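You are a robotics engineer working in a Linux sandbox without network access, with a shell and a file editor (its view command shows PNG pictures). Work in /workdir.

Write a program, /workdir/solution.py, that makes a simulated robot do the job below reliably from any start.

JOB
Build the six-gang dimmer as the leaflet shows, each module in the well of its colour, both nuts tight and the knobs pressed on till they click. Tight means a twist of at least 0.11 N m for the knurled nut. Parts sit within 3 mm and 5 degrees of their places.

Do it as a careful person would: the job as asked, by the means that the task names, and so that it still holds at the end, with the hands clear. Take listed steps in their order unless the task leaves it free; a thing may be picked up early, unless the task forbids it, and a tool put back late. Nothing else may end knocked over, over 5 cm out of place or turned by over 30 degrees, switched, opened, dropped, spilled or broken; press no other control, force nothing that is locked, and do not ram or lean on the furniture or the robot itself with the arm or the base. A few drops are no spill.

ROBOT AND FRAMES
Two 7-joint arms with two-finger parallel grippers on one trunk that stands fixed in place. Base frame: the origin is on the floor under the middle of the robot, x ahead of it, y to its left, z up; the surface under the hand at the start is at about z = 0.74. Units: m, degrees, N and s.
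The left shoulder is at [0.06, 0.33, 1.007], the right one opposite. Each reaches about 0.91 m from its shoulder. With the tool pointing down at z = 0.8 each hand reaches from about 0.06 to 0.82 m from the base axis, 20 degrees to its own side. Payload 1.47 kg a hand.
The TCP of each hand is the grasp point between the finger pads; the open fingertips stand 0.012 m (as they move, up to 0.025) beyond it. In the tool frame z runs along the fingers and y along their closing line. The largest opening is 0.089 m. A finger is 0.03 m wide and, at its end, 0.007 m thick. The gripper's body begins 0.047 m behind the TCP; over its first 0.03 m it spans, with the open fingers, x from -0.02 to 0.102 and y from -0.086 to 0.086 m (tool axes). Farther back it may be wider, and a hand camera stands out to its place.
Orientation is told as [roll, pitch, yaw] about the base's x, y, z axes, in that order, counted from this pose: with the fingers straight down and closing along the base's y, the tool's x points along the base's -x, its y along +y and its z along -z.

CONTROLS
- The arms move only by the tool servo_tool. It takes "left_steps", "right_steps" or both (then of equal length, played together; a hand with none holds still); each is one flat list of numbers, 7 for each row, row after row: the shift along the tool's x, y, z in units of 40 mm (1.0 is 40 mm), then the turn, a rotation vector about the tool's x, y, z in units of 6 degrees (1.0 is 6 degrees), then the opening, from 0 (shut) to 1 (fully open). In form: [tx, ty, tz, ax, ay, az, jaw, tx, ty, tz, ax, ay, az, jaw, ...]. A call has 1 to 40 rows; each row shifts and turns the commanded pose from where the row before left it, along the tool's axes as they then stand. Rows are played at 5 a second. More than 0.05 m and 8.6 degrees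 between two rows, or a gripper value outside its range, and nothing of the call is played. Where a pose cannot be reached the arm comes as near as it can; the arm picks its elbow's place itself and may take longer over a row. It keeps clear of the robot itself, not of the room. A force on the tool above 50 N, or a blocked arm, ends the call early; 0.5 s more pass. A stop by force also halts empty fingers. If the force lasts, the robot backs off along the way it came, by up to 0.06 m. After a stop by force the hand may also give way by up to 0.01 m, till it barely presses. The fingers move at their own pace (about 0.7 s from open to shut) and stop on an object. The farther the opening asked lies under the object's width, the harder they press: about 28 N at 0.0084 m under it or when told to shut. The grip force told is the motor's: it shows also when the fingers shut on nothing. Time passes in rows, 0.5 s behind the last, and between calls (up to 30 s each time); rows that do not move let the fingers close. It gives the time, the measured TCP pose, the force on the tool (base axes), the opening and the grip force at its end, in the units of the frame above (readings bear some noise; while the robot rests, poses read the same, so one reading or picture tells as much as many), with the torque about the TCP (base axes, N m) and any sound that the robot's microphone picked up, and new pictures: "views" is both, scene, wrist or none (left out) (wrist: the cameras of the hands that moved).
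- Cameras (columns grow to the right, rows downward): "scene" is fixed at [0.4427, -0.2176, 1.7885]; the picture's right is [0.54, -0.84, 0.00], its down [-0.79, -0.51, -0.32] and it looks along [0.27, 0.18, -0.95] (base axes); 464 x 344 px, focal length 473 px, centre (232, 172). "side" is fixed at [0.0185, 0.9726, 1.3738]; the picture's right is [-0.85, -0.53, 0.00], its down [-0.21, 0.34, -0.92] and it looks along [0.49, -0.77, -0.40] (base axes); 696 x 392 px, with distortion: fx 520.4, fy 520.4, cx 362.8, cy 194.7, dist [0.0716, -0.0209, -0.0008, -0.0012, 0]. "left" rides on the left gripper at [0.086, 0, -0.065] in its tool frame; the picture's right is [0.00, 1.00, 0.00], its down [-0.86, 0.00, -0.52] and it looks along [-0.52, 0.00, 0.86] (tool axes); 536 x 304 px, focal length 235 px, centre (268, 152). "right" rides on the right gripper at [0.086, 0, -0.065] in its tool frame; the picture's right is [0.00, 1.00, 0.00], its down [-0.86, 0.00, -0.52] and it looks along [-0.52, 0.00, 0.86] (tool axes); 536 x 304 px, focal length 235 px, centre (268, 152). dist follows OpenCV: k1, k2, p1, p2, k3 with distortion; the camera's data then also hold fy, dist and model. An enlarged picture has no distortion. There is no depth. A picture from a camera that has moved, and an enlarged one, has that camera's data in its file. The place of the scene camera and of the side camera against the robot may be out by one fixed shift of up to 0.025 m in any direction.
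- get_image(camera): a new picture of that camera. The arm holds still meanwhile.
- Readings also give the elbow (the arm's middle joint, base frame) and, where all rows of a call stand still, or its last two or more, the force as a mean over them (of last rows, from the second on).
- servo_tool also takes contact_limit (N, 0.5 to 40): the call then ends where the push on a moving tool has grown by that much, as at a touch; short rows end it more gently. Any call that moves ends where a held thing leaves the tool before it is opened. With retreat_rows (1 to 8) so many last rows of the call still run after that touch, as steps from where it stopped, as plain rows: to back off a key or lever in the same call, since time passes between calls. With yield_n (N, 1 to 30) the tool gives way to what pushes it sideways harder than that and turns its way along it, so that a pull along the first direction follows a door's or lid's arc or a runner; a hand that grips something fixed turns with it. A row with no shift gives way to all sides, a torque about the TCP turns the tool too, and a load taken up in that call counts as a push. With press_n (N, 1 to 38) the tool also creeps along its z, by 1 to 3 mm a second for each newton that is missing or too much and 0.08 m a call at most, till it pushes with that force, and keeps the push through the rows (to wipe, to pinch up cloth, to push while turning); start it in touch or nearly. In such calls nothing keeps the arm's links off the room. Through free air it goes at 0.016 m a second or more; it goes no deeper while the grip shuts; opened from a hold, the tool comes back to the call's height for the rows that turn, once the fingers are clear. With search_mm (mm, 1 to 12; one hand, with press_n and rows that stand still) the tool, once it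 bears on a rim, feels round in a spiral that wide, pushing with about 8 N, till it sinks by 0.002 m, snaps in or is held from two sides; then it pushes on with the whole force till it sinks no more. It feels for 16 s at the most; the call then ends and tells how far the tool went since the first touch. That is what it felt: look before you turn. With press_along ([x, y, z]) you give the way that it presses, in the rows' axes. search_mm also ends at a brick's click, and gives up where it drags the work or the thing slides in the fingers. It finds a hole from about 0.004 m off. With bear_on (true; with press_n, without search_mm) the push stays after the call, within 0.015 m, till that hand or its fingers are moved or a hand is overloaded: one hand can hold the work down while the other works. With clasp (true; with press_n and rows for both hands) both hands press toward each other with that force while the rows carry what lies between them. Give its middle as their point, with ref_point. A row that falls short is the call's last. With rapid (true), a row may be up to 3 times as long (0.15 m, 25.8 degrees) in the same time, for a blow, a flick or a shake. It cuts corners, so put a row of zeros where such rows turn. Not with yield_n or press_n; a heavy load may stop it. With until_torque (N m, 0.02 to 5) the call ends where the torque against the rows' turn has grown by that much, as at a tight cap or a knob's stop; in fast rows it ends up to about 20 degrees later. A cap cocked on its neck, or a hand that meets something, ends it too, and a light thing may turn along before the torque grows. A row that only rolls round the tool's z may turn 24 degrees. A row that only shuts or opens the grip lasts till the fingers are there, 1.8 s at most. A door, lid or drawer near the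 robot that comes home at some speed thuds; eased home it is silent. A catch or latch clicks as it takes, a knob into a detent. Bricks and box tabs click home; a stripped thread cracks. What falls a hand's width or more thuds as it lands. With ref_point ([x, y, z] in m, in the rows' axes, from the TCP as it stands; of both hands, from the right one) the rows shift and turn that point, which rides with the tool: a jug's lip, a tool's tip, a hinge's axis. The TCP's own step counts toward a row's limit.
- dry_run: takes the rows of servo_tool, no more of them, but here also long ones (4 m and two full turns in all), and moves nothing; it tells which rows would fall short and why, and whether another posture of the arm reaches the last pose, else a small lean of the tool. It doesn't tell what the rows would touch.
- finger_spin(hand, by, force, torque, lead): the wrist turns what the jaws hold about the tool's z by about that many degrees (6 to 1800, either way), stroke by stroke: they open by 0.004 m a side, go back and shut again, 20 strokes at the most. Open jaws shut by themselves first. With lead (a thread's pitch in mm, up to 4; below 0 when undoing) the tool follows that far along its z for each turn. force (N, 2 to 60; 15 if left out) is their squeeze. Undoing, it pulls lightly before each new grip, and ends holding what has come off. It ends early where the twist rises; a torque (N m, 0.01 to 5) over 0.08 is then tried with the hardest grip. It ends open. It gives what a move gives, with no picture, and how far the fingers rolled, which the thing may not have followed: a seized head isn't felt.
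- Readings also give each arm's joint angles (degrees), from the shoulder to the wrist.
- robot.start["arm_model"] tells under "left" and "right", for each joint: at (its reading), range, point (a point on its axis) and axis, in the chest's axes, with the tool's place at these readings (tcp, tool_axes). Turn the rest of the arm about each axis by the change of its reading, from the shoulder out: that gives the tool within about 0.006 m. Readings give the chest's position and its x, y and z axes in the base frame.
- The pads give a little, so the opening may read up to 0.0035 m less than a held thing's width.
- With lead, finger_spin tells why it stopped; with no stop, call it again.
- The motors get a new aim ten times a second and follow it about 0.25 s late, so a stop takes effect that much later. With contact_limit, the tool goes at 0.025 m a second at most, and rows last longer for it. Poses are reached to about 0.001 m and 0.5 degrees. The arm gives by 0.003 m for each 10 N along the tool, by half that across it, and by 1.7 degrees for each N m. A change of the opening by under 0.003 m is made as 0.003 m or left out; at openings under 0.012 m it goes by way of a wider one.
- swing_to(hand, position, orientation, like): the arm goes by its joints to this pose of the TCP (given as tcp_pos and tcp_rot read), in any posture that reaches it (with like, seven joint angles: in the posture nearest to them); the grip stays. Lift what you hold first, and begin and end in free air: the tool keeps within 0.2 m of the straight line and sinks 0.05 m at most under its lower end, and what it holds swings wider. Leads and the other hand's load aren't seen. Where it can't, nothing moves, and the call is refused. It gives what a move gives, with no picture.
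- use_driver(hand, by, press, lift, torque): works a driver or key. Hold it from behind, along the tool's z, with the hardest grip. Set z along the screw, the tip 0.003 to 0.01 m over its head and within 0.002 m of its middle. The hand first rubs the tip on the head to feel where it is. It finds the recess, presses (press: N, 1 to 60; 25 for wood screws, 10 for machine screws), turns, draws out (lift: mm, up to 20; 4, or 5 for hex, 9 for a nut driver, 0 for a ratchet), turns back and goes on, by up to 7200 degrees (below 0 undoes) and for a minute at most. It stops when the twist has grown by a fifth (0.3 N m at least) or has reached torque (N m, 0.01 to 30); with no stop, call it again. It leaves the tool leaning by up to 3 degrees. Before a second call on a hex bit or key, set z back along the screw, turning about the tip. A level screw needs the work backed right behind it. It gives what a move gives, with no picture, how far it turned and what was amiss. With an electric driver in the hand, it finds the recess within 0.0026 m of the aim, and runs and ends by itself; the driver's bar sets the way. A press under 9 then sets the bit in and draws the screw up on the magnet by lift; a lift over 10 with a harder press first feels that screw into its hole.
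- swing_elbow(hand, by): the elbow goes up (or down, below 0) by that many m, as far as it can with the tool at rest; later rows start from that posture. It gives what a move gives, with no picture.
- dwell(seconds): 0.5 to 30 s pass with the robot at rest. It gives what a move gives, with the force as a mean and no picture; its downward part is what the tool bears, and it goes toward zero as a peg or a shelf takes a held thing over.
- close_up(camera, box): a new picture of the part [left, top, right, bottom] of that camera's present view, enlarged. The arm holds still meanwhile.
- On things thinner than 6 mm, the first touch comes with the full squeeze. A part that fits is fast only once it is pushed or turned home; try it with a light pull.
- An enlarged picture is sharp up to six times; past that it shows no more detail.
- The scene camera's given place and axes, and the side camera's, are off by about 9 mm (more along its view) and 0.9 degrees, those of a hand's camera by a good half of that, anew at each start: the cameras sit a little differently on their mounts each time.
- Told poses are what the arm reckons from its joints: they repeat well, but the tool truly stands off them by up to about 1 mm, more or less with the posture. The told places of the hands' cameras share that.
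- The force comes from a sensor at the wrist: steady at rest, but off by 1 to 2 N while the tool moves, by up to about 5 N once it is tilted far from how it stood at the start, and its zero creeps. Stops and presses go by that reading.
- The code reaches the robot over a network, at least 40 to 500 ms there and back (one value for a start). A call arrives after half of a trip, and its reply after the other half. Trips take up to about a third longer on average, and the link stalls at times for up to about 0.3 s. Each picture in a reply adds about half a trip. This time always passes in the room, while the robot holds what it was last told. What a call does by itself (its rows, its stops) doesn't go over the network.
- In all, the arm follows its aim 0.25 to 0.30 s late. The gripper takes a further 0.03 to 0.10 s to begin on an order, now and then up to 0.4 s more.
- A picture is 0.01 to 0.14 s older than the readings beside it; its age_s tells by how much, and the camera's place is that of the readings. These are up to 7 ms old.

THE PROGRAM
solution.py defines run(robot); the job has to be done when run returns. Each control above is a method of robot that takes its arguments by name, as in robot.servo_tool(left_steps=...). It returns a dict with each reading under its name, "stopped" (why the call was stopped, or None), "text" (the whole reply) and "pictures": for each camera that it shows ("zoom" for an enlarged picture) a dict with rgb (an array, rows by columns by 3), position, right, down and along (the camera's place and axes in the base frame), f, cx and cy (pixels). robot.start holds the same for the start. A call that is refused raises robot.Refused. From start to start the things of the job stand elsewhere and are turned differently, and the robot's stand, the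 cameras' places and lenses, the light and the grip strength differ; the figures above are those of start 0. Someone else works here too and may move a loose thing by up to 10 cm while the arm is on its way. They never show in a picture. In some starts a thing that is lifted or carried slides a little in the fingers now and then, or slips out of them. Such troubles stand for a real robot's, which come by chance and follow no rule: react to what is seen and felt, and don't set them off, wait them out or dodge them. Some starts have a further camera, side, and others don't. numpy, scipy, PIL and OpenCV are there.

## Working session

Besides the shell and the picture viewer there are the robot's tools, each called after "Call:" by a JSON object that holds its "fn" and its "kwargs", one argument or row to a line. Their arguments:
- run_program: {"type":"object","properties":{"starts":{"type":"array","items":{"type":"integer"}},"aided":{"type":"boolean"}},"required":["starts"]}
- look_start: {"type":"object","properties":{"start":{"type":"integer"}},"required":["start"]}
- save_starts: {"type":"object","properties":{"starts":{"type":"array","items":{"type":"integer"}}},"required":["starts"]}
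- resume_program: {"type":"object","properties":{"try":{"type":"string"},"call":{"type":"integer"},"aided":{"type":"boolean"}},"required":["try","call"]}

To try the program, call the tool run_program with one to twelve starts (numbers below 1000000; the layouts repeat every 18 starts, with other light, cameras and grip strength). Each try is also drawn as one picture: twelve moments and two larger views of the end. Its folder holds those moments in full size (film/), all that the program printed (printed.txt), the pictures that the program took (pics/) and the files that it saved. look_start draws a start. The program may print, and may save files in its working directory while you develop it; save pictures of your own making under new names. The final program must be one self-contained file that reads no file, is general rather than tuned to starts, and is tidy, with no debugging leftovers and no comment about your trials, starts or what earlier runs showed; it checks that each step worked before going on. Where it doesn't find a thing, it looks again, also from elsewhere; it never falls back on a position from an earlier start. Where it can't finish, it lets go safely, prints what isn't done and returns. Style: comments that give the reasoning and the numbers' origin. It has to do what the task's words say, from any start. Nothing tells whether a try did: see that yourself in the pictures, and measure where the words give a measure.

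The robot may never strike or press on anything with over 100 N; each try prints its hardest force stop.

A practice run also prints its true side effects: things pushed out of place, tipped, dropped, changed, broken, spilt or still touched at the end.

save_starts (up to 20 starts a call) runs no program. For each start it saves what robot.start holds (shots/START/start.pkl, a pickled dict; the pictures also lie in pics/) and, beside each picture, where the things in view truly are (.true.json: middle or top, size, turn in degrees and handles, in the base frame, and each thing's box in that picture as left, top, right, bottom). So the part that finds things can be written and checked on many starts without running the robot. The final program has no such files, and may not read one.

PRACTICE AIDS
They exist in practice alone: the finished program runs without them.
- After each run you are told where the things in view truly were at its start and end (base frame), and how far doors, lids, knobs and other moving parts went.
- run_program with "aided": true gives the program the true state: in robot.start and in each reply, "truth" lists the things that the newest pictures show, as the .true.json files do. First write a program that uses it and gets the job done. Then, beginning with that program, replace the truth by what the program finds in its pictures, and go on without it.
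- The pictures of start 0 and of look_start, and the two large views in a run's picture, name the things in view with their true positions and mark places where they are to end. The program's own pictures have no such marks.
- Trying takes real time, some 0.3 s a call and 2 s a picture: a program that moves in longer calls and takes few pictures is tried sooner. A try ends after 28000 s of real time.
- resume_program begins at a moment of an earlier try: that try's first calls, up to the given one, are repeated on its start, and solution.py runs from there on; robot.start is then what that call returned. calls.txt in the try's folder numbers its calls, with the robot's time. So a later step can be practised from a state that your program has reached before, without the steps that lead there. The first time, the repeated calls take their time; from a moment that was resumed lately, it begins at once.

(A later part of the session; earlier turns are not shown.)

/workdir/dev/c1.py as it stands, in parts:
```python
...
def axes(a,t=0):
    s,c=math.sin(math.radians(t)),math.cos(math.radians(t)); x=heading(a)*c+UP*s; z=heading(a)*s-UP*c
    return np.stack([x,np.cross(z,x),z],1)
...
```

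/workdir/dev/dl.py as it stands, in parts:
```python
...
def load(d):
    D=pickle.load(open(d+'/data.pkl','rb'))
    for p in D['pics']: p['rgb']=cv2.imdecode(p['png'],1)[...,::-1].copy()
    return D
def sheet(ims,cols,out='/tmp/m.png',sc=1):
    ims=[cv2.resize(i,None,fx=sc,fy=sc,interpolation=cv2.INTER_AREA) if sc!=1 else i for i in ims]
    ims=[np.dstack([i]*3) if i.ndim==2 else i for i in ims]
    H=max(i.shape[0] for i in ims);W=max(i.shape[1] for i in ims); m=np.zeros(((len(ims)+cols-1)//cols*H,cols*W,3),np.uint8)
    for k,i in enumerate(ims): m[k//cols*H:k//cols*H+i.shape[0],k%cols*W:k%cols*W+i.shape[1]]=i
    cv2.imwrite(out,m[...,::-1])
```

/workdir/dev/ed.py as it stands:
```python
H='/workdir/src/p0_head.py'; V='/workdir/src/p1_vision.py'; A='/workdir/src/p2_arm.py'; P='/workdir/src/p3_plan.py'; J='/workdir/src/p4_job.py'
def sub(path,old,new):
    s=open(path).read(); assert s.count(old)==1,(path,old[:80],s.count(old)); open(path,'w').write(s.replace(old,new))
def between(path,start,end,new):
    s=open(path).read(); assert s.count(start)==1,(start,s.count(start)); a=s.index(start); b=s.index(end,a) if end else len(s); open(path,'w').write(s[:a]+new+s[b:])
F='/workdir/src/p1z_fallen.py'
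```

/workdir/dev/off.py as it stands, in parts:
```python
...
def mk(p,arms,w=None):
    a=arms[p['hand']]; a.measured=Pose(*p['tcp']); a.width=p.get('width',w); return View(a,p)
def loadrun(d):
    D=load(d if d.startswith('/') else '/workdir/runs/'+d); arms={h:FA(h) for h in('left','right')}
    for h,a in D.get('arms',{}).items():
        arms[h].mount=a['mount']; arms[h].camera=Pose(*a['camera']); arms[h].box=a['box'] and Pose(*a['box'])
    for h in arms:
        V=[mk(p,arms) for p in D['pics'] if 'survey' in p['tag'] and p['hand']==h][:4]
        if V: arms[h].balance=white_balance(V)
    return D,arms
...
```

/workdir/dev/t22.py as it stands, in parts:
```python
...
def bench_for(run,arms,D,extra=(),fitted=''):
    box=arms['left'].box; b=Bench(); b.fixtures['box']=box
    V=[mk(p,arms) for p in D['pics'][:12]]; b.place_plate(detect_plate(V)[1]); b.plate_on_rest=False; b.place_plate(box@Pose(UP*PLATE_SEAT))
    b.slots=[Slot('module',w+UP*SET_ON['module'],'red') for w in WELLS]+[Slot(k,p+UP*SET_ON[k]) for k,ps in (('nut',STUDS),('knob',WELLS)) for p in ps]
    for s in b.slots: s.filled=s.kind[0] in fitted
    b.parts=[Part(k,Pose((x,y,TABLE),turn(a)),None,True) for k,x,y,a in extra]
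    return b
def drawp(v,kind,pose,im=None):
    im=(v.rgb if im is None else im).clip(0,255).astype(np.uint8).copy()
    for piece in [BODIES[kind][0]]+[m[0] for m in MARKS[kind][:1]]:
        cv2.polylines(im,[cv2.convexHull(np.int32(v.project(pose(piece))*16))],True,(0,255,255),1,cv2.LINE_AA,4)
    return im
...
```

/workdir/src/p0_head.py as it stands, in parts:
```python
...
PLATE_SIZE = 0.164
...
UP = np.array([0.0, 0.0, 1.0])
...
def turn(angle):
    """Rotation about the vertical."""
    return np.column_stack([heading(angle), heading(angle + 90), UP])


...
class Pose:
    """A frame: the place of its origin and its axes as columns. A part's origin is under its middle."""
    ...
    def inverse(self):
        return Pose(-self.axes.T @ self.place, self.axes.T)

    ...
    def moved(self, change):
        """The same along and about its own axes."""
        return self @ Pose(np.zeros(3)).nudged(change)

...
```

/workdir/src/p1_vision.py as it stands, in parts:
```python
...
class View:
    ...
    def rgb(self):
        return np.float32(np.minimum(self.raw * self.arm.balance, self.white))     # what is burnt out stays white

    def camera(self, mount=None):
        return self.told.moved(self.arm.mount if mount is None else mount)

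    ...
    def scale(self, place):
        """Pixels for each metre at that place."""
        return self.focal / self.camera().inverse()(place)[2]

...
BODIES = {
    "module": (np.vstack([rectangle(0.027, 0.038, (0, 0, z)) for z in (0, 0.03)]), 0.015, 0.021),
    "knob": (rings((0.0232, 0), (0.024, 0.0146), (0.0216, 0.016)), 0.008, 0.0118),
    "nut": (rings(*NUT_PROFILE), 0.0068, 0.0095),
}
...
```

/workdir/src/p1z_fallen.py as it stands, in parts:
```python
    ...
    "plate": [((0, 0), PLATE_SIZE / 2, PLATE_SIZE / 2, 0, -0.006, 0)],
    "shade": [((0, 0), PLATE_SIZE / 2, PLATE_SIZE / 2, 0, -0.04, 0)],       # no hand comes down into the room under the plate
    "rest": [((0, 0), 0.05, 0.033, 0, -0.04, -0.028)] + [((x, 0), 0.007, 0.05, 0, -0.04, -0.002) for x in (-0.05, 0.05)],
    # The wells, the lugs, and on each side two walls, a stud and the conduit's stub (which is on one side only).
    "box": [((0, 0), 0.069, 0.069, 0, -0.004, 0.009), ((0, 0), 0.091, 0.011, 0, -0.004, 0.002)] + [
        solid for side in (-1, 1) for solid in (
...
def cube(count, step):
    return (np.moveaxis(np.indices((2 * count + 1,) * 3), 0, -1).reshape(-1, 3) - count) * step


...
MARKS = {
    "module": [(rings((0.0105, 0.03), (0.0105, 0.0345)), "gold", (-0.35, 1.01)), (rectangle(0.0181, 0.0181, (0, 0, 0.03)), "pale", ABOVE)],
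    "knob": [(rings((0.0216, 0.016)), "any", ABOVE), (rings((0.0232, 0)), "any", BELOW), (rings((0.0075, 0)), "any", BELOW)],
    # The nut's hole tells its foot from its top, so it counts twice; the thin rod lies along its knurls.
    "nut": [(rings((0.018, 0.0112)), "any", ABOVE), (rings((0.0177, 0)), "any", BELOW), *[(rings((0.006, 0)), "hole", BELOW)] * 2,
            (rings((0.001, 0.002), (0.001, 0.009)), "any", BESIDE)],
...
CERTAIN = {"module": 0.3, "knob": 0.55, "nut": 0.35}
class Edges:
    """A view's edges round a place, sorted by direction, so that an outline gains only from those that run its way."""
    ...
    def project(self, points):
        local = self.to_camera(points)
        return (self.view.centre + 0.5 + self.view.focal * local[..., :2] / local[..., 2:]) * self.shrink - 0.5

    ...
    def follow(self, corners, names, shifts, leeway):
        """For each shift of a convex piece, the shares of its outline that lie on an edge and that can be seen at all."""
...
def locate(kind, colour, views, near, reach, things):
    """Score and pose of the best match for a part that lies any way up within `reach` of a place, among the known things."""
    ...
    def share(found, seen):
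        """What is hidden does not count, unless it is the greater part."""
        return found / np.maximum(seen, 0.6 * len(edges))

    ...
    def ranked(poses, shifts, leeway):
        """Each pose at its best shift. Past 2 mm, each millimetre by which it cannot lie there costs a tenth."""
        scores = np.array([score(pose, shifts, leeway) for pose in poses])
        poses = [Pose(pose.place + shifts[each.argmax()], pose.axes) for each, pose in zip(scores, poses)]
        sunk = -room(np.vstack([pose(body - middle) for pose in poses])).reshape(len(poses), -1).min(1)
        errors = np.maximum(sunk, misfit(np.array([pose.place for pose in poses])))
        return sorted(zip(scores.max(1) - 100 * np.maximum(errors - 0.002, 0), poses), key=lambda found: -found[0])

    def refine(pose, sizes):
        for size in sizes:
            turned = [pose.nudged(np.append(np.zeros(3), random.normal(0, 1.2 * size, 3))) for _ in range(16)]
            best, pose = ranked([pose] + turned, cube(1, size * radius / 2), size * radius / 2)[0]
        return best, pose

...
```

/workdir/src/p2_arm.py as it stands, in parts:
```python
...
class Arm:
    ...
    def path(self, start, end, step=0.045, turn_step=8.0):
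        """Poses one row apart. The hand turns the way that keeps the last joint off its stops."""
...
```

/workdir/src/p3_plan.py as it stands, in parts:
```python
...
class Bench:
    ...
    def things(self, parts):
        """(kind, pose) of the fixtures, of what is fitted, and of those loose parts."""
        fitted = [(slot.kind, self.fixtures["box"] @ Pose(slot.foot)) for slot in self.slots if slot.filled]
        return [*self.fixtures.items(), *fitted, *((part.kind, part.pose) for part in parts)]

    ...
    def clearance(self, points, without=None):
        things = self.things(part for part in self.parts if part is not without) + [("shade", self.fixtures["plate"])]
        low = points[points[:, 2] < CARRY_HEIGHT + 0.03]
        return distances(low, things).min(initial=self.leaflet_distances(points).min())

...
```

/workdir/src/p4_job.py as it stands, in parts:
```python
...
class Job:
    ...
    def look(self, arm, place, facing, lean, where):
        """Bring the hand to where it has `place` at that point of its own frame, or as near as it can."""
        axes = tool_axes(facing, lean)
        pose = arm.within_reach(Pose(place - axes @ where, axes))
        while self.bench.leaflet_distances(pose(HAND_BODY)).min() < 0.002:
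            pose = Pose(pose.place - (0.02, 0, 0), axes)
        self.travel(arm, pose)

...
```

View /tmp/m.png

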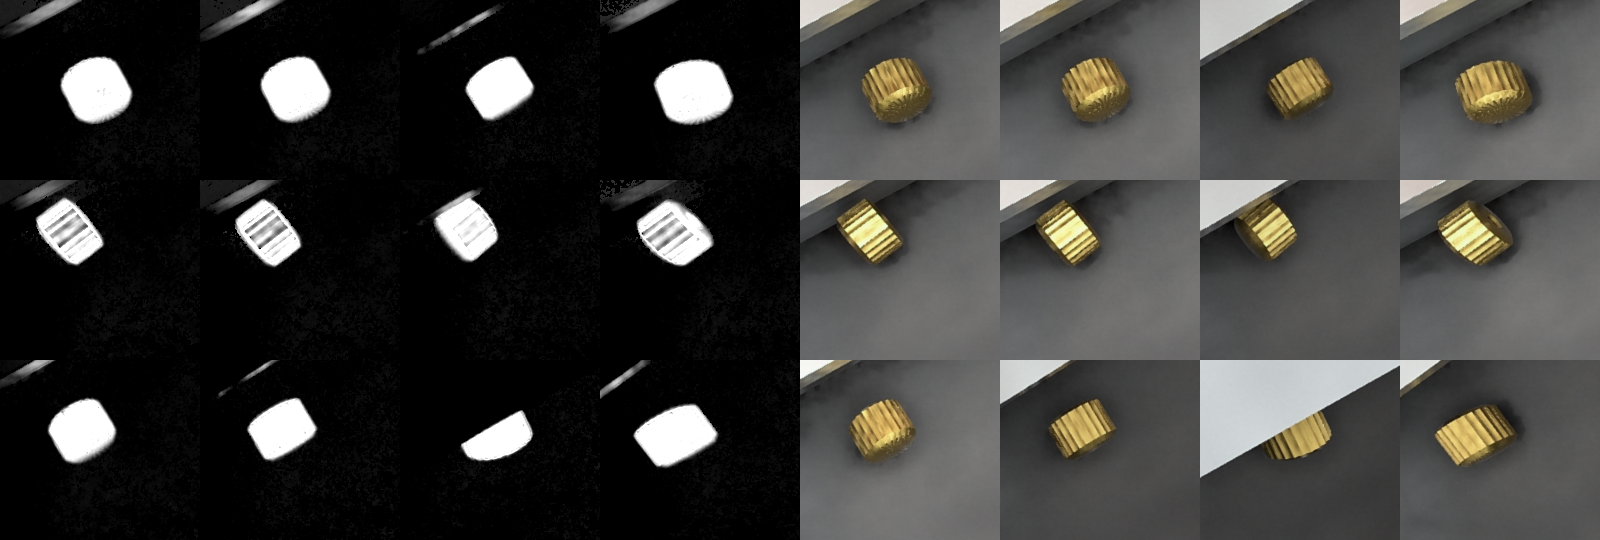

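```bash
cd /workdir/dev; cat > f6.py <<'E'
from ed import *
between(F,'''    # A ball of its size shows where to look''','''    if kind != "module":      # round''','''    def best_of(candidates):
        return max((refine(pose, (0.1, 0.07, 0.07, 0.04, 0.04)) for _, pose in candidates), key=lambda found: found[0])

    def attitudes_at(place, step, count):
        """The best few of all attitudes, refined."""
        poses = [Pose(place, Rotation.from_euler("ZYZ", (yaw, tilt, roll), degrees=True).as_matrix())
                 for tilt in range(0, 181, 30) for yaw in range(0, 360, 20 if tilt % 180 else 360)
                 for roll in (range(0, 180, 30 if tilt % 180 else 15) if kind == "module" else [0])]
        return [refine(pose, (1.4 * step, step, 0.7 * step)) for _, pose in ranked(poses, cube(2, step * radius), 0.7 * step * radius)[:count]]

    # A ball of its size shows where to look. Turned by a quarter or end for end a body looks much the same,
    # so at the best place all attitudes are tried once more, with less leeway.
    ball = centre + Rotation.random(300, random_state=0).apply(UP * radius)
    likely = share(*sum(each.follow(ball, names, places - centre, radius / 4) for each in edges))
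    found = []
    for _ in range(4):
        place = places[likely.argmax()]
        likely[np.linalg.norm(places - place, axis=1) < radius] = -1
        found += attitudes_at(place, 0.14, 4)
    best, pose = best_of(sorted(found, key=lambda each: -each[0])[:3])
    reversed_pose = pose.moved(np.array([0, 0, 0, 0, np.pi, 0]))
    best, pose = best_of([(best, pose), (best, reversed_pose), *attitudes_at(pose.place, 0.1, 6)])
''')
E
python f6.py; python t22.py | head -5; nproc; cat > t25.py <<'E'
from t22 import *
import glob,os,pickle
from multiprocessing import Pool
cv2.setNumThreads(1)
def one(run):
    try: D,arms=loadrun(run)
    except Exception: return []
    out=[]
    for i,p in enumerate(D['pics']):
        for L in p.get('located',[]):
            kind=L['kind']; old=Pose(*L['pose']); c=old(UP*BODIES[kind][1]); V=[mk(q,arms) for q in D['pics'][i:i+4]]
            if L['score']<CERTAIN[kind]*0.9 or V[1].scale(c)<1500: continue
            b=bench_for(run,arms,D,[],'' if kind=='module' else 'm')
            if kind=='module': b.fixtures['plate']=b.fixtures['rest']
            t=time.time(); s,q=locate(kind,L['colour'],V,c+(0.004,-0.005,0),0.028,b.things([]))
            ang=np.degrees(np.arccos(np.clip(q.axes[:,2]@old.axes[:,2],-1,1))); d=np.linalg.norm(q(UP*BODIES[kind][1])-c)*1000
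            out.append(dict(run=run,i=i,kind=kind,so=L['score'],s=s,d=d,ang=ang,c=c,tilt=(old.tilt,q.tilt),t=time.time()-t,ims=[drawp(v,kind,q)[40:264,150:386] for v in V]+[drawp(v,kind,old)[40:264,150:386] for v in V] if d>2 or ang>12 or s<CERTAIN[kind] else None))
    return out
if __name__=='__main__':
    runs=[os.path.basename(r) for pat in sys.argv[1:] for r in sorted(glob.glob('../runs/'+pat+'_*'))]
    with Pool(3) as P: R=[x for o in P.imap(one,runs) for x in o]
    pickle.dump(R,open('/tmp/R.pkl','wb'))
    for kind in CERTAIN:
        K=[r for r in R if r['kind']==kind]; print(kind,len(K),'same',sum(r['ims'] is None for r in K),'t %.1f'%np.mean([r['t'] for r in K]),'old',np.percentile([r['so'] for r in K],[0,10,50]),'new',np.percentile([r['s'] for r in K],[0,10,50]))
    for r in R:
        if r['ims']: print(r['run'],r['i'],r['kind'],'%.2f>%.2f d %.1f ang %.0f'%(r['so'],r['s'],r['d'],r['ang']),np.round(r['c']*1000),np.round(r['tilt']))
E
free -g | head -2; OMP_NUM_THREADS=1 timeout 570 python t25.py 035
```

```text
037_start111 267 knob 0.53 [572. -16. 755.] tilt 108 was 0.50 7.2s
037_start111 322 nut 0.45 [512.  61. 749.] tilt 90 was 0.27 8.6s
037_start111 382 nut 0.31 [513.  62. 749.] tilt 90 was 0.35 9.0s
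037_start111 390 nut 0.65 [529.  65. 753.] tilt 89 was 0.37 8.5s
037_start111 394 nut 0.54 [520.  64. 749.] tilt 90 was 0.20 7.7s
2
               total        used        free      shared  buff/cache   available
Mem:               3           0           3           0           0           3
module 37 same 35 t 16.1 old [0.48 0.49 0.73] new [0.18 0.49 0.72]
knob 6 same 6 t 7.7 old [0.68 0.7  0.76] new [0.68 0.7  0.77]
nut 6 same 6 t 11.6 old [0.57 0.62 0.7 ] new [0.52 0.6  0.7 ]
035_start246 75 module 0.51>0.29 d 6.5 ang 23 [630. -62. 763.] [53. 76.]
035_start272 314 module 0.73>0.18 d 13.9 ang 48 [ 690. -114.  761.] [23. 71.]Traceback (most recent call last):
  File "/workdir/dev/t22.py", line 27, in <module>
    print(run,i,kind,'%.2f'%s,np.round(p(UP*BODIES[kind][1])*1000),'tilt %.0f'%p.tilt,'was %.2f'%D['pics'][i]['located'][0]['score'],'%.1fs'%(time.time()-t),flush=True)
    ~~~~~^^^^^^^^^^^^^^^^^^^^^^^^^^^^^^^^^^^^^^^^^^^^^^^^^^^^^^^^^^^^^^^^^^^^^^^^^^^^^^^^^^^^^^^^^^^^^^^^^^^^^^^^^^^^^^^^^^^^^^^^^^^^^^^^^^^^^^^^^^^^^^^^^^^^^^^^^^^^^^^
BrokenPipeError: [Errno 32] Broken pipe
Exception ignored on flushing sys.stdout:
BrokenPipeError: [Errno 32] Broken pipe
```

```bash
cd /workdir/dev; python - <<'E'
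from ed import *
sub(F,'size * radius / 2), size * radius / 2)[0]','size * radius / 2), max(size * radius / 2, 0.00025))[0]')
from off import *
import pickle
R=pickle.load(open('/tmp/R.pkl','rb')); sheet([im for r in R if r['ims'] for im in r['ims']],4,sc=1.3)
E
python t22.py 2>/dev/null| head -5
```

```text
037_start111 267 knob 0.53 [572. -16. 755.] tilt 108 was 0.50 6.4s
037_start111 322 nut 0.83 [514.  61. 749.] tilt 90 was 0.27 7.9s
037_start111 382 nut 0.84 [515.  61. 749.] tilt 90 was 0.35 8.6s
037_start111 390 nut 1.11 [529.  65. 753.] tilt 98 was 0.37 8.0s
037_start111 394 nut 0.91 [520.  64. 749.] tilt 90 was 0.20 7.7s
```

View /tmp/m.png

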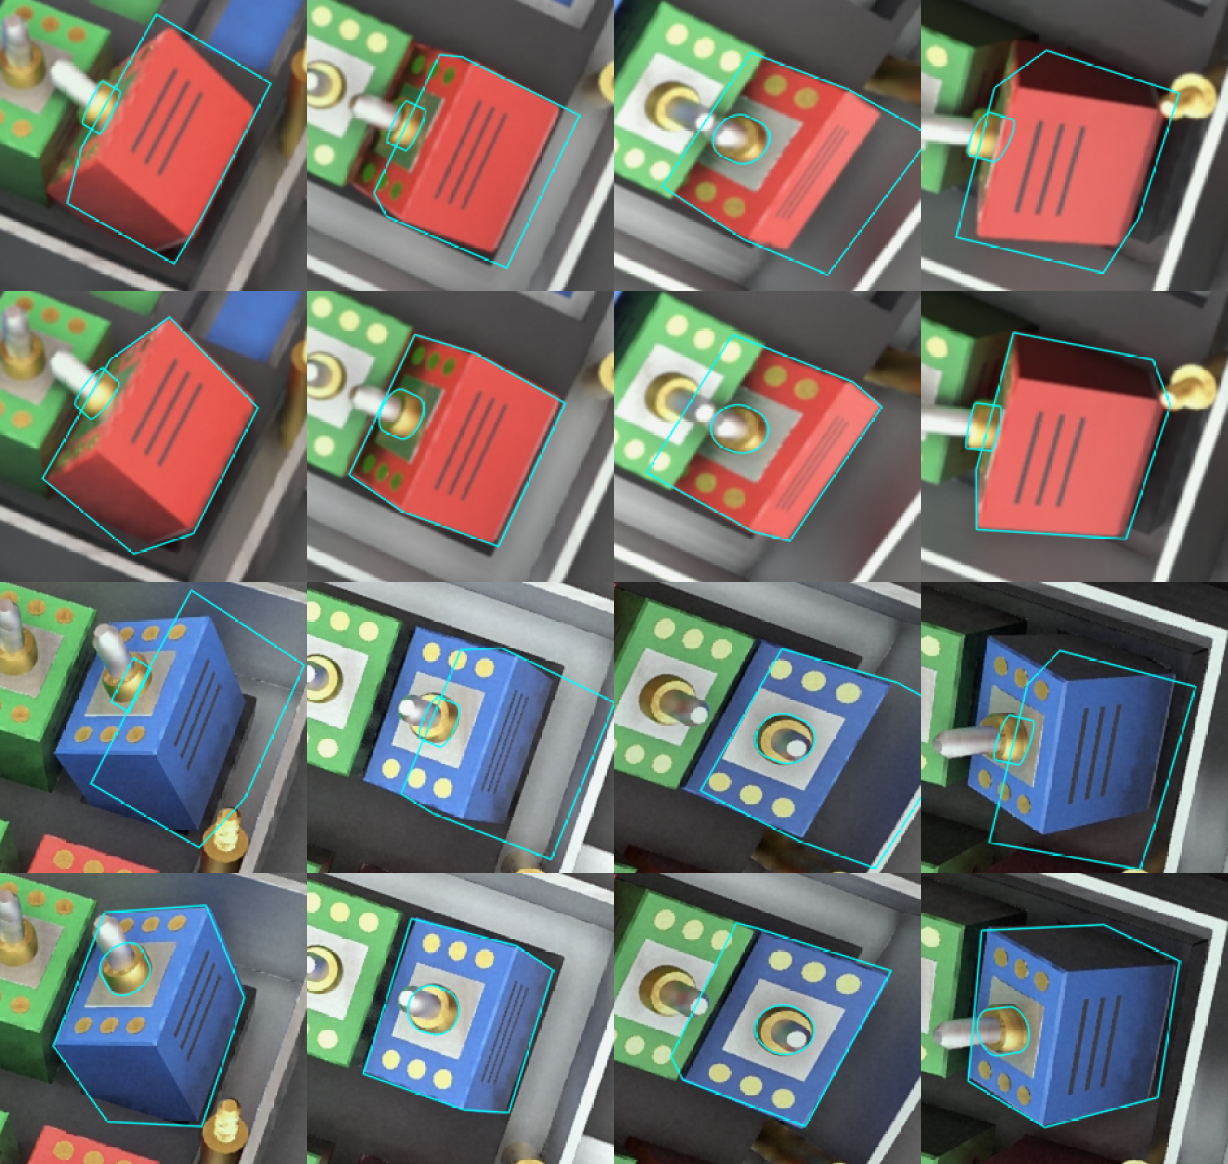

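```bash
cd /workdir/dev; python - <<'E'
from ed import *
sub(F,'''    "shade": [((0, 0), PLATE_SIZE / 2, PLATE_SIZE / 2, 0, -0.04, 0)],       # no hand comes down into the room under the plate
''','''    # A part can get under the plate or into a well, but a finger cannot.
    "shade": [((0, 0), PLATE_SIZE / 2, PLATE_SIZE / 2, 0, -0.04, 0)],
    "wells": [((0, 0), 0.069, 0.069, 0, 0, 0.009)],
''')
sub(F,'''    # The wells, the lugs,''','''    # The floor, the lugs,''')
sub(F,'''[((0, 0), 0.069, 0.069, 0, -0.004, 0.009), ((0, 0), 0.091''','''[((0, 0), 0.069, 0.069, 0, -0.004, 0), ((0, 0), 0.091''')
sub(P,'''        things = self.things(part for part in self.parts if part is not without) + [("shade", self.fixtures["plate"])]
''','''        things = self.things(part for part in self.parts if part is not without)
        things += [("shade", self.fixtures["plate"]), ("wells", self.fixtures["box"])]
''')
sub(F,'''        """What is hidden does not count, unless it is the greater part."""
        return found / np.maximum(seen, 0.6 * len(edges))''','''        """Between its share of the whole outline and of the part that shows: what is hidden counts half against it."""
        return found / np.sqrt(seen * len(edges) + 0.01)''')
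E
python t22.py; sed -i 's/Pool(3)/Pool(2)/' t25.py; (OMP_NUM_THREADS=1 python t25.py 035 036 037 > /tmp/t25.txt 2>&1 &) ; sleep 420; cat /tmp/t25.txt
```

```text
037_start111 267 knob 0.50 [572. -15. 755.] tilt 107 was 0.50 6.5s
037_start111 322 nut 0.77 [514.  61. 749.] tilt 90 was 0.27 7.8s
037_start111 382 nut 0.84 [515.  61. 749.] tilt 90 was 0.35 8.3s
037_start111 390 nut 0.88 [530.  65. 749.] tilt 90 was 0.37 8.1s
037_start111 394 nut 0.83 [520.  64. 749.] tilt 90 was 0.20 8.2s
037_start111 438 knob 0.47 [571. -13. 752.] tilt 90 was 0.39 6.8s
037_start111 426 knob 0.45 [574. -13. 752.] tilt 90 was 0.27 5.5s
037_start251 96 knob 0.34 [636.  46. 756.] tilt 57 was 0.59 5.0s
036_start251 360 knob 0.47 [590.  34. 752.] tilt 90 was 0.31 7.2s
036_start251 503 knob 0.48 [590.  34. 752.] tilt 90 was 0.35 7.0s
036_start251 559 knob 0.63 [590.  32. 752.] tilt 90 was 0.53 5.5s
036_start251 364 knob 0.36 [626. 364. 766.] tilt 107 was 0.36 6.3s
036_start251 425 knob 0.23 [604. 327. 762.] tilt 70 was 0.41 4.7s
036_start112 296 knob 0.29 [632. 282. 754.] tilt 66 was 0.37 6.2s
036_start112 300 knob 0.24 [585. 106. 754.] tilt 123 was 0.43 5.2s
036_start112 312 knob 0.50 [530.  55. 785.] tilt 2 was 0.26 6.5s
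```

```bash
sleep 570; cat /tmp/t25.txt
```

```text
(no output)
```

```bash
cd /workdir; awk '$1>385 && $1<440' runs/037_start112/log.txt | cut -c1-230 | head -24; grep -E "SETBACK|PLANTED|LOCATE|PLAN |draw_out #" runs/037_start112/log.txt | cut -c1-150 | awk '$1>239 && $1<830'
```

```text
 386.2 look/travel #190 l servo 7  [388.9, -101.2, 845.3] [0.1, 43.9, 141.8] F [-0.2, -0.1, -0.4] w 88.9 [25, 29, 47, 134, 62, -41, -49] 
 386.2 search LOCATE 70 knob None 0.82 [521.2, -34.6, 752.0] tilt 90 near [524.0, -36.0, 765.0] 3016
 386.2 rescue PARTS [('mb', 709.0, -240.0), ('mg', 580.0, -435.0), ('mr', 817.0, -159.0), ('k', 796.0, 116.0), ('k', 714.0, 120.0), ('k', 710.0, 256.0), ('k', 682.0, -184.0), ('n', 730.0, 73.0), ('mg', 744.0, -108.0), ('mr', 727.0
 386.2 rescue PLAN left ('knob', None, [521.2, -34.6, 752.0], 90) lean 15>-30 w 0.024 0.036 facing -1 cost 14.1 clear 4.8 None None cpu 1.4
 393.1 take/travel #192 l servo 9  [501.8, -35.1, 836.5] [0.0, 15.1, 179.1] F [-0.2, 0.1, -0.3] w 35.9 [22, 56, 47, 70, 124, -65, -106] 
 397.2 rescue/take #193 l servo 17 {'contact_limit': 5} [501.8, -34.8, 771.4] [0.0, 15.1, 179.1] F [-0.3, -0.1, -0.2] w 35.9 [23, 60, 44, 74, 120, -59, -101] 
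 398.6 rescue/take #194 l servo 2  [501.9, -34.7, 771.4] [0.0, 15.1, 179.1] F [-0.3, -0.3, -0.2] w 23.8 [23, 60, 44, 74, 120, -59, -101] 
 400.4 rescue/take #195 l servo 5  [496.0, -34.9, 772.1] [0.0, 15.1, 179.0] F [-0.1, 0.0, -0.3] w 23.8 [23, 59, 44, 76, 120, -58, -100] 
 402.9 travel/rise #196 l servo 8  [496.4, -34.8, 838.2] [0.0, 15.1, 179.1] F [-0.3, 0.1, -0.5] w 23.8 [21, 55, 48, 72, 123, -65, -104] 
 404.7 set_down/travel #197 l servo 9  [429.6, -38.4, 851.5] [-0.1, -15.3, 178.1] F [-0.2, -0.1, -0.2] w 23.8 [33, 75, 45, 28, 148, -95, -130] ['left hand out of reach, approached as far as the arm can: row 5 (row 5: joint 6 at it
 405.7 set_down/travel #198 l servo 5  [426.2, -37.9, 851.1] [0.2, -16.6, 178.0] F [-0.1, -0.2, -0.6] w 23.8 [33, 75, 44, 27, 150, -96, -130] ['left hand out of reach, approached as far as the arm can: row 1 (row 1: joint 6 at its
 406.7 set_down/travel #199 l servo 5  [424.1, -37.1, 852.6] [0.2, -17.2, 178.1] F [-0.2, -0.1, -0.4] w 23.8 [33, 75, 43, 27, 152, -96, -130] ['left hand out of reach, approached as far as the arm can: row 1 (row 1: joint 6 at its
 408.0 travel/park #200 l servo 5  [422.2, -34.9, 871.1] [0.6, -17.3, 178.0] F [0.0, -0.2, -0.5] w 23.8 [34, 70, 32, 30, 163, -95, -133] ['left hand out of reach, approached as far as the arm can: row 1 (row 1: joint 5, 6 at its e
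 409.0 travel/park #201 l servo 5  [421.9, -34.3, 881.5] [0.7, -17.2, 178.0] F [-0.3, 0.0, -0.4] w 23.8 [34, 70, 32, 30, 163, -96, -133] ['left hand out of reach, approached as far as the arm can: row 1 (row 1: joint 5, 6 at its e
 410.0 travel/park #202 l servo 5  [421.6, -34.3, 883.6] [0.7, -17.1, 178.1] F [-0.3, 0.0, -0.2] w 23.8 [34, 69, 32, 30, 163, -96, -133] ['left hand out of reach, approached as far as the arm can: row 1 (row 1: joint 6 at its end 
 410.0 travel/park SETBACK swing_to was refused: it found no way there; nothing moved
 416.7 let_go #203 l servo 27 {'contact_limit': 4.0} [420.4, -35.3, 779.8] [0.6, -16.6, 178.0] F [-0.2, -0.3, -0.1] w 23.8 [30, 72, 33, 44, 160, -81, -132] ["stopped in row 27 (left hand): the force on the tool changed by as much 
 418.1 let_go/release #204 l servo 2  [420.9, -36.0, 780.2] [0.6, -16.6, 178.0] F [-0.4, 0.0, -0.1] w 30.8 [30, 72, 33, 43, 160, -81, -132] 
 420.5 release/rise #205 l servo 8  [420.4, -36.0, 834.5] [0.6, -16.6, 178.0] F [-0.3, -0.1, -0.2] w 30.8 [30, 68, 35, 42, 160, -87, -131] 
 421.9 travel/park #206 l servo 5  [419.1, -34.9, 895.2] [0.6, -16.7, 178.0] F [-0.3, -0.2, -0.2] w 19.5 [36, 66, 21, 32, 173, -96, -135] ['left hand out of reach, approached as far as the arm can: row 2 (row 2: joint 5, 6 at its 
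 422.9 travel/park #207 l servo 4  [418.5, -33.2, 905.4] [1.0, -16.3, 177.9] F [-0.2, 0.1, 0.5] w 19.5 [35, 64, 21, 34, 173, -95, -135] ['left hand out of reach, approached as far as the arm can: row 1 (row 1: joint 5, 6 at its en
 423.9 travel/park #208 l servo 4  [418.3, -33.0, 907.3] [0.9, -16.4, 177.9] F [-0.4, 0.0, -0.2] w 19.5 [35, 64, 21, 34, 173, -95, -135] ['left hand out of reach, approached as far as the arm can: row 1 (row 1: joint 5, 6 at its e
 429.0 travel/park #209 l swing 0  [419.4, 450.3, 999.8] [0.1, -0.2, -180.0] F [-0.5, 0.0, -0.4] w 19.5 [-18, -18, -1, 130, 0, 69, -18] 
 432.4 survey/travel #210 l servo 13  [449.4, 59.3, 999.6] [0.2, 30.9, -179.8] F [-0.3, -0.2, -0.3] w 19.5 [-11, -24, 49, 138, -2, 34, 41] 
 239.8  PLANTED knob True [524.4, -35.4, 744.5] t 56 goal 98
 295.1 search LOCATE 50 knob None 0.32 [517.3, -51.5, 745.9] tilt 117 near [536.0, -77.0, 760.0] 2656
 312.8 search LOCATE 54 knob None 0.28 [519.6, 98.2, 776.5] tilt 97 near [532.0, 121.0, 758.0] 2407
 337.0 search LOCATE 58 knob None 0.34 [610.1, 103.9, 752.0] tilt 90 near [590.0, 122.0, 760.0] 2616
 350.8 search LOCATE 62 knob None 0.31 [620.4, -73.5, 764.1] tilt 82 near [644.0, -80.0, 760.0] 2619
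 365.2 search LOCATE 66 knob None 0.53 [522.0, -34.8, 752.0] tilt 90 near [500.0, 22.0, 762.0] 33924
 386.2 search LOCATE 70 knob None 0.82 [521.2, -34.6, 752.0] tilt 90 near [524.0, -36.0, 765.0] 3016
 386.2 rescue PLAN left ('knob', None, [521.2, -34.6, 752.0], 90) lean 15>-30 w 0.024 0.036 facing -1 cost 14.1 clear 4.8 None None cpu 1.4
 410.0 travel/park SETBACK swing_to was refused: it found no way there; nothing moved
 491.3 search LOCATE 86 knob None 0.67 [418.5, -34.9, 752.0] tilt 90 near [418.0, -36.0, 750.0] 1600
 491.3 rescue PLAN right ('knob', None, [418.5, -34.9, 752.0], 90) lean -15>55 w 0.024 0.036 facing -3 cost 2.4 clear 9.0 None None cpu 0.3
 541.9 search LOCATE 90 knob None 1.03 [402.2, -40.2, 748.0] tilt 180 near [400.0, -40.0, 750.0] 1600
 541.9 rescue PLAN right ('knob', None, [402.2, -40.2, 748.0], 180) lean -15>55 w 0.024 0.036 facing 48 cost 11.4 clear 11.9 None None cpu 0.9
 590.8 search LOCATE 94 knob None 0.74 [407.0, -42.2, 752.0] tilt 90 near [400.0, -40.0, 750.0] 1600
 590.8 rescue PLAN left ('knob', None, [407.0, -42.2, 752.0], 90) lean -15>55 w 0.024 0.036 facing -46 cost 2.5 clear 16.8 None None cpu 0.3
 643.8 search LOCATE 98 knob None 1.09 [393.6, -40.2, 748.0] tilt 180 near [400.0, -40.0, 750.0] 1600
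 643.8 rescue PLAN left ('knob', None, [393.6, -40.2, 748.0], 180) lean -15>55 w 0.024 0.036 facing -43 cost 11.4 clear 11.9 None None cpu 0.8
 691.1 search LOCATE 102 knob None 0.76 [393.0, -41.7, 752.0] tilt 90 near [400.0, -40.0, 750.0] 1600
 691.1 rescue PLAN left ('knob', None, [393.0, -41.7, 752.0], 90) lean -15>55 w 0.024 0.036 facing -1 cost 2.4 clear 14.4 None None cpu 0.3
 738.1 search LOCATE 106 knob None 0.88 [396.5, -40.4, 748.0] tilt 0 near [400.0, -40.0, 750.0] 1600
 738.1 fetch PLAN left ('knob', None, [714.0, 120.0, 748.0], 0) lean 0>0 w 0.024 0.036 facing 15 cost 4.3 clear 10.0 None None cpu 0.0
 745.0 fetch PLAN left ('knob', None, [712.7, 118.9, 748.0], 0) lean 0>0 w 0.024 0.036 facing 15 cost 4.3 clear 8.5 None None cpu 0.0
 753.3 fetch/take SETBACK the fingers did not find the knob
 766.5 search LOCATE 112 knob None 0.48 [703.8, 86.9, 779.0] tilt 132 near [708.0, 114.0, 757.0] 2237
 823.4 search LOCATE 128 knob None 0.83 [755.8, 150.2, 748.0] tilt 0 near [757.0, 149.0, 751.0] 1678
 823.4  PLAN none
 823.4  PLAN left ('knob', None, [796.0, 116.0, 748.0], 0) lean 55>55 w 0.024 0.036 facing -60 cost 7.2 clear 11.8 None None cpu 0.0
 829.1  PLAN left ('knob', None, [796.0, 115.6, 748.0], 0) lean 55>55 w 0.024 0.036 facing -60 cost 7.2 clear 12.0 None None cpu 0.0
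```

```bash
cd /workdir/dev; cat /tmp/t25.txt; cat > t26.py <<'E'
from t22 import *
D,arms=loadrun('037_start112'); ims=[]
for i in (86,94,102):
    V=[mk(p,arms) for p in D['pics'][i:i+4]]; L=D['pics'][i]['located'][0]; old=Pose(*L['pose']); c=old(UP*.008)
    s,q=locate('knob',None,V,c,0.028,[]); print(i,L['score'],s,old.axes[:,2],q.axes[:,2],[np.round((v.camera().place-c)*1000) for v in V])
    ims+=[drawp(v,'knob',q)[70:234,180:356] for v in V]+[v.rgb.clip(0,255).astype(np.uint8)[70:234,180:356] for v in V]
sheet(ims,8,sc=1.1)
E
python t26.py
```

```text
86 0.6685661764705882 0.7140997953378856 [ 1.   -0.06  0.  ] [ 1.    0.02 -0.  ] [array([-12.,  -6., 199.]), array([ -7.,  -3., 200.]), array([-42., 137., 202.]), array([123., -64., 202.])]
94 0.7365962009803921 0.7369174208456691 [ 0.69 -0.72  0.  ] [ 0.67 -0.75  0.  ] [array([ -4.,   8., 205.]), array([ -9.,   5., 206.]), array([-51., 139., 208.]), array([116., -58., 208.])]
102 0.7557444852941176 0.7512205498552462 [ 1.   -0.03 -0.  ] [ 1.   -0.06 -0.  ] [array([-23.,  28., 199.]), array([  8.,  -1., 199.]), array([142.,  44., 198.]), array([ -48., -132.,  198.])]
```

View /tmp/m.png

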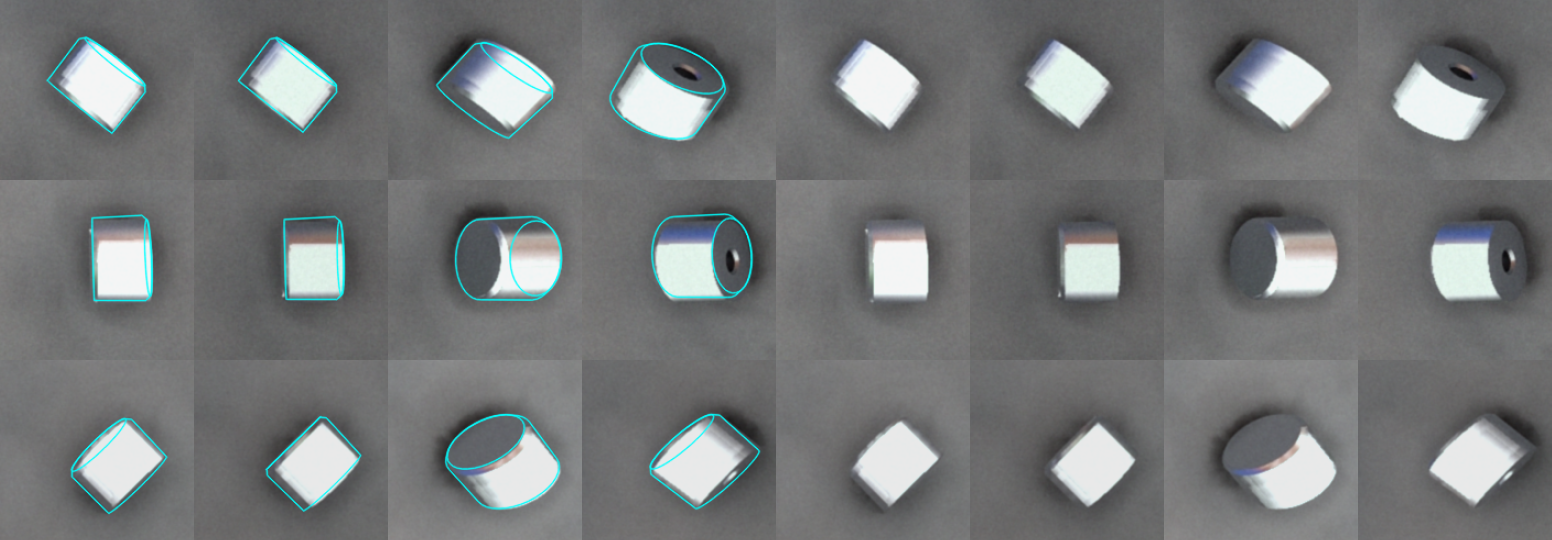

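```bash
cd /workdir/dev; cat > t27.py <<'E'
from t22 import *
D,arms=loadrun('037_start112'); ims=[]
body,height,radius=BODIES['knob']; middle=UP*height
for i in (86,94,102):
    V=[mk(p,arms) for p in D['pics'][i:i+4]]; L=D['pics'][i]['located'][0]; old=Pose(*L['pose']); c=old(middle); E=[Edges(v,c,[]) for v in V]
    sh=cube(5,0.0004)
    for flip in (0,180):
        R=[]
        for dy in range(-9,10,3):
            pose=Pose(c,turn(dy+flip)@old.axes); T={}
            for n,e in enumerate(E):
                T['b%d'%n]=e.follow(pose(body-middle),['any'],sh,0.00025)[0]
                t=pose.inverse()(e.camera)
                for k,(piece,name,(lo,hi)) in enumerate(MARKS['knob']):
                    if lo<t[2]/np.linalg.norm(t)<hi: T['m%d.%d'%(n,k)]=0.5*((1,-0.3)@e.follow(pose(piece-middle),[name],sh,0.00025))
            tot=sum(T.values())/4; j=tot.argmax(); R.append((tot[j],dy,sh[j],{k:round(float(v[j]),2) for k,v in T.items()},Pose(c+sh[j],pose.axes)@Pose(-middle)))
        r=max(R,key=lambda r:r[0]); print(i,flip,'%.2f'%r[0],r[1],r[2]*1000,r[3])
        for v in V[2:]:
            im=cv2.resize(v.rgb.clip(0,255).astype(np.uint8),None,fx=3,fy=3,interpolation=cv2.INTER_CUBIC)
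            for piece in [body]+[m[0] for m in MARKS['knob']]: cv2.polylines(im,[cv2.convexHull(np.int32((v.project(r[4](piece))*3+1)*16))],True,(0,255,255),1,cv2.LINE_AA,4)
            u=np.int32(v.project(c)*3); ims.append(im[u[1]-190:u[1]+190,u[0]-190:u[0]+190])
sheet(ims,4,sc=1)
E
python t27.py; cat /tmp/t25.txt
```

```text
86 0 0.62 3 [0.8 0.4 0. ] {'b0': 0.65, 'b1': 0.61, 'b2': 0.58, 'm2.1': 0.08, 'm2.2': -0.03, 'b3': 0.5, 'm3.0': 0.08}
86 180 0.65 0 [ 0.4 -0.4  0.4] {'b0': 0.61, 'b1': 0.6, 'b2': 0.42, 'm2.0': 0.06, 'b3': 0.57, 'm3.1': 0.13, 'm3.2': 0.2}
94 0 0.61 0 [-0.4 -0.8 -0.4] {'b0': 0.68, 'b1': 0.66, 'b2': 0.52, 'm2.1': 0.1, 'm2.2': -0.1, 'b3': 0.49, 'm3.0': 0.1}
94 180 0.67 -3 [-0.8 -0.4 -0.4] {'b0': 0.63, 'b1': 0.61, 'b2': 0.54, 'm2.0': 0.14, 'b3': 0.49, 'm3.1': 0.11, 'm3.2': 0.17}
102 0 0.71 -3 [0. 0. 0.] {'b0': 0.55, 'b1': 0.57, 'b2': 0.67, 'm2.0': 0.19, 'b3': 0.57, 'm3.1': 0.12, 'm3.2': 0.19}
102 180 0.61 0 [-0.8  0.  -0.8] {'b0': 0.52, 'b1': 0.6, 'b2': 0.61, 'm2.1': 0.19, 'm2.2': -0.12, 'b3': 0.58, 'm3.0': 0.08}
module 44 same 44 t 10.9 old [0.4  0.49 0.73] new [0.38 0.4  0.69]
knob 154 same 99 t 5.7 old [0.51 0.56 0.74] new [0.22 0.25 0.77]
nut 53 same 47 t 7.8 old [0.35 0.45 0.68] new [0.49 0.81 0.92]
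036_start111 82 nut 0.60>0.49 d 15.1 ang 4 [655. 173. 762.] [176. 180.]
036_start111 309 knob 0.59>0.96 d 25.3 ang 90 [556. -22. 752.] [90.  0.]
036_start111 343 knob 0.62>0.94 d 24.9 ang 90 [556. -23. 752.] [90.  0.]
036_start111 382 knob 0.52>0.86 d 10.3 ang 65 [575. -39. 758.] [65.  0.]
036_start111 398 knob 0.61>0.88 d 25.4 ang 90 [557. -22. 752.] [90.  0.]
036_start111 433 knob 0.52>0.87 d 9.7 ang 59 [573. -39. 758.] [59.  0.]
036_start111 437 knob 0.64>0.89 d 25.2 ang 90 [557. -22. 752.] [90.  0.]
036_start111 441 knob 0.67>0.69 d 0.7 ang 178 [462. 173. 752.] [90. 90.]
036_start111 473 knob 0.63>0.75 d 0.1 ang 178 [556. -23. 752.] [90. 90.]
036_start111 492 knob 0.57>0.69 d 0.4 ang 176 [556. -23. 752.] [90. 90.]
036_start111 530 knob 0.60>0.72 d 0.3 ang 177 [556. -23. 752.] [90. 90.]
036_start111 549 knob 0.57>0.70 d 0.2 ang 176 [556. -23. 752.] [90. 90.]
036_start111 587 knob 0.61>0.73 d 0.1 ang 175 [556. -23. 752.] [90. 90.]
036_start111 644 knob 0.60>0.73 d 0.3 ang 176 [556. -23. 752.] [90. 90.]
036_start111 663 knob 0.60>0.71 d 0.3 ang 177 [556. -23. 752.] [90. 90.]
036_start111 682 knob 0.57>0.70 d 0.1 ang 176 [556. -23. 752.] [90. 90.]
036_start111 701 knob 0.58>0.71 d 0.1 ang 179 [556. -23. 752.] [90. 90.]
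036_start111 720 knob 0.58>0.70 d 0.3 ang 176 [556. -23. 752.] [90. 90.]
036_start111 758 knob 0.60>0.71 d 0.1 ang 177 [556. -23. 752.] [90. 90.]
036_start111 777 knob 0.58>0.71 d 0.3 ang 177 [556. -23. 752.] [90. 90.]
036_start111 815 knob 0.60>0.70 d 0.3 ang 176 [556. -22. 752.] [90. 90.]
036_start112 137 knob 0.53>0.93 d 8.1 ang 37 [530. 133. 756.] [37.  0.]
036_start112 199 knob 0.52>0.88 d 13.2 ang 1 [500. 160. 761.] [1. 0.]
036_start113 159 nut 0.44>0.87 d 1.6 ang 177 [578. 205. 749.] [90. 90.]
036_start251 539 knob 0.52>0.51 d 1.2 ang 0 [580. -39. 748.] [0. 0.]
036_start251 637 knob 0.52>0.44 d 1.0 ang 80 [590.  34. 752.] [90. 90.]
036_start251 963 knob 0.51>0.40 d 2.8 ang 89 [590.  35. 752.] [90. 90.]
037_start111 181 nut 0.44>0.50 d 26.5 ang 99 [526.  96. 751.] [ 59. 124.]
037_start111 271 knob 0.74>0.64 d 16.9 ang 5 [703.  79. 771.] [126. 124.]
037_start111 275 knob 0.59>0.58 d 19.4 ang 78 [729.  79. 770.] [159. 122.]
037_start111 279 knob 0.52>0.50 d 24.1 ang 94 [727.  68. 773.] [128.  90.]
037_start111 295 knob 0.56>0.43 d 16.6 ang 99 [728.  71. 767.] [150.  70.]
037_start111 318 knob 0.58>0.46 d 12.5 ang 112 [729.  71. 768.] [143.  73.]
037_start111 338 knob 0.56>0.53 d 12.0 ang 34 [520.  60. 742.] [123.  90.]
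037_start111 382 nut 0.35>0.85 d 1.8 ang 92 [514.  62. 749.] [90. 90.]
037_start111 386 nut 0.44>0.96 d 1.9 ang 89 [532.  62. 751.] [71. 96.]
037_start111 390 nut 0.37>0.88 d 5.1 ang 85 [528.  63. 749.] [90. 97.]
037_start112 201 knob 0.58>0.47 d 20.8 ang 75 [735. -37. 768.] [145. 100.]
037_start112 220 knob 0.53>0.42 d 16.9 ang 88 [731. -39. 768.] [151. 121.]
037_start112 287 knob 0.70>0.46 d 6.0 ang 95 [526.  66. 752.] [90. 90.]
037_start112 369 knob 0.66>0.63 d 2.9 ang 179 [526. -42. 752.] [90. 90.]
037_start251 69 knob 0.72>0.49 d 5.1 ang 6 [611.  21. 748.] [85. 90.]
037_start251 96 knob 0.59>0.34 d 26.3 ang 161 [612.  36. 744.] [ 61. 138.]
037_start251 100 knob 0.66>0.23 d 26.3 ang 3 [610.  39. 744.] [57. 54.]
037_start251 104 knob 0.66>0.24 d 26.6 ang 18 [610.  38. 744.] [72. 54.]
037_start251 108 knob 0.64>0.25 d 25.4 ang 31 [610.  38. 744.] [85. 54.]
037_start251 112 knob 0.66>0.22 d 26.3 ang 19 [610.  38. 744.] [73. 55.]
037_start251 116 knob 0.65>0.24 d 25.0 ang 159 [610.  38. 745.] [ 83. 117.]
037_start251 120 knob 0.67>0.23 d 26.0 ang 176 [610.  38. 744.] [ 57. 126.]
037_start251 124 knob 0.65>0.23 d 26.4 ang 31 [610.  38. 744.] [84. 53.]
037_start251 128 knob 0.66>0.24 d 25.6 ang 4 [610.  38. 745.] [57. 53.]
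037_start251 132 knob 0.66>0.23 d 26.4 ang 30 [610.  38. 744.] [83. 54.]
037_start251 136 knob 0.67>0.24 d 27.4 ang 6 [610.  39. 744.] [60. 54.]
037_start251 140 knob 0.65>0.25 d 25.6 ang 176 [610.  39. 744.] [ 66. 118.]
037_start251 144 knob 0.64>0.23 d 27.2 ang 30 [610.  38. 744.] [84. 54.]
037_start251 148 knob 0.69>0.24 d 27.1 ang 5 [610.  40. 742.] [59. 54.]
037_start251 152 knob 0.67>0.25 d 27.0 ang 12 [611.  40. 743.] [66. 54.]
037_start251 156 knob 0.64>0.23 d 26.3 ang 31 [610.  38. 745.] [85. 54.]
037_start251 160 knob 0.64>0.23 d 26.5 ang 19 [610.  38. 744.] [73. 54.]
037_start251 164 knob 0.64>0.24 d 25.7 ang 6 [610.  39. 744.] [58. 54.]
037_start251 168 knob 0.65>0.24 d 25.3 ang 20 [610.  38. 744.] [74. 54.]
```

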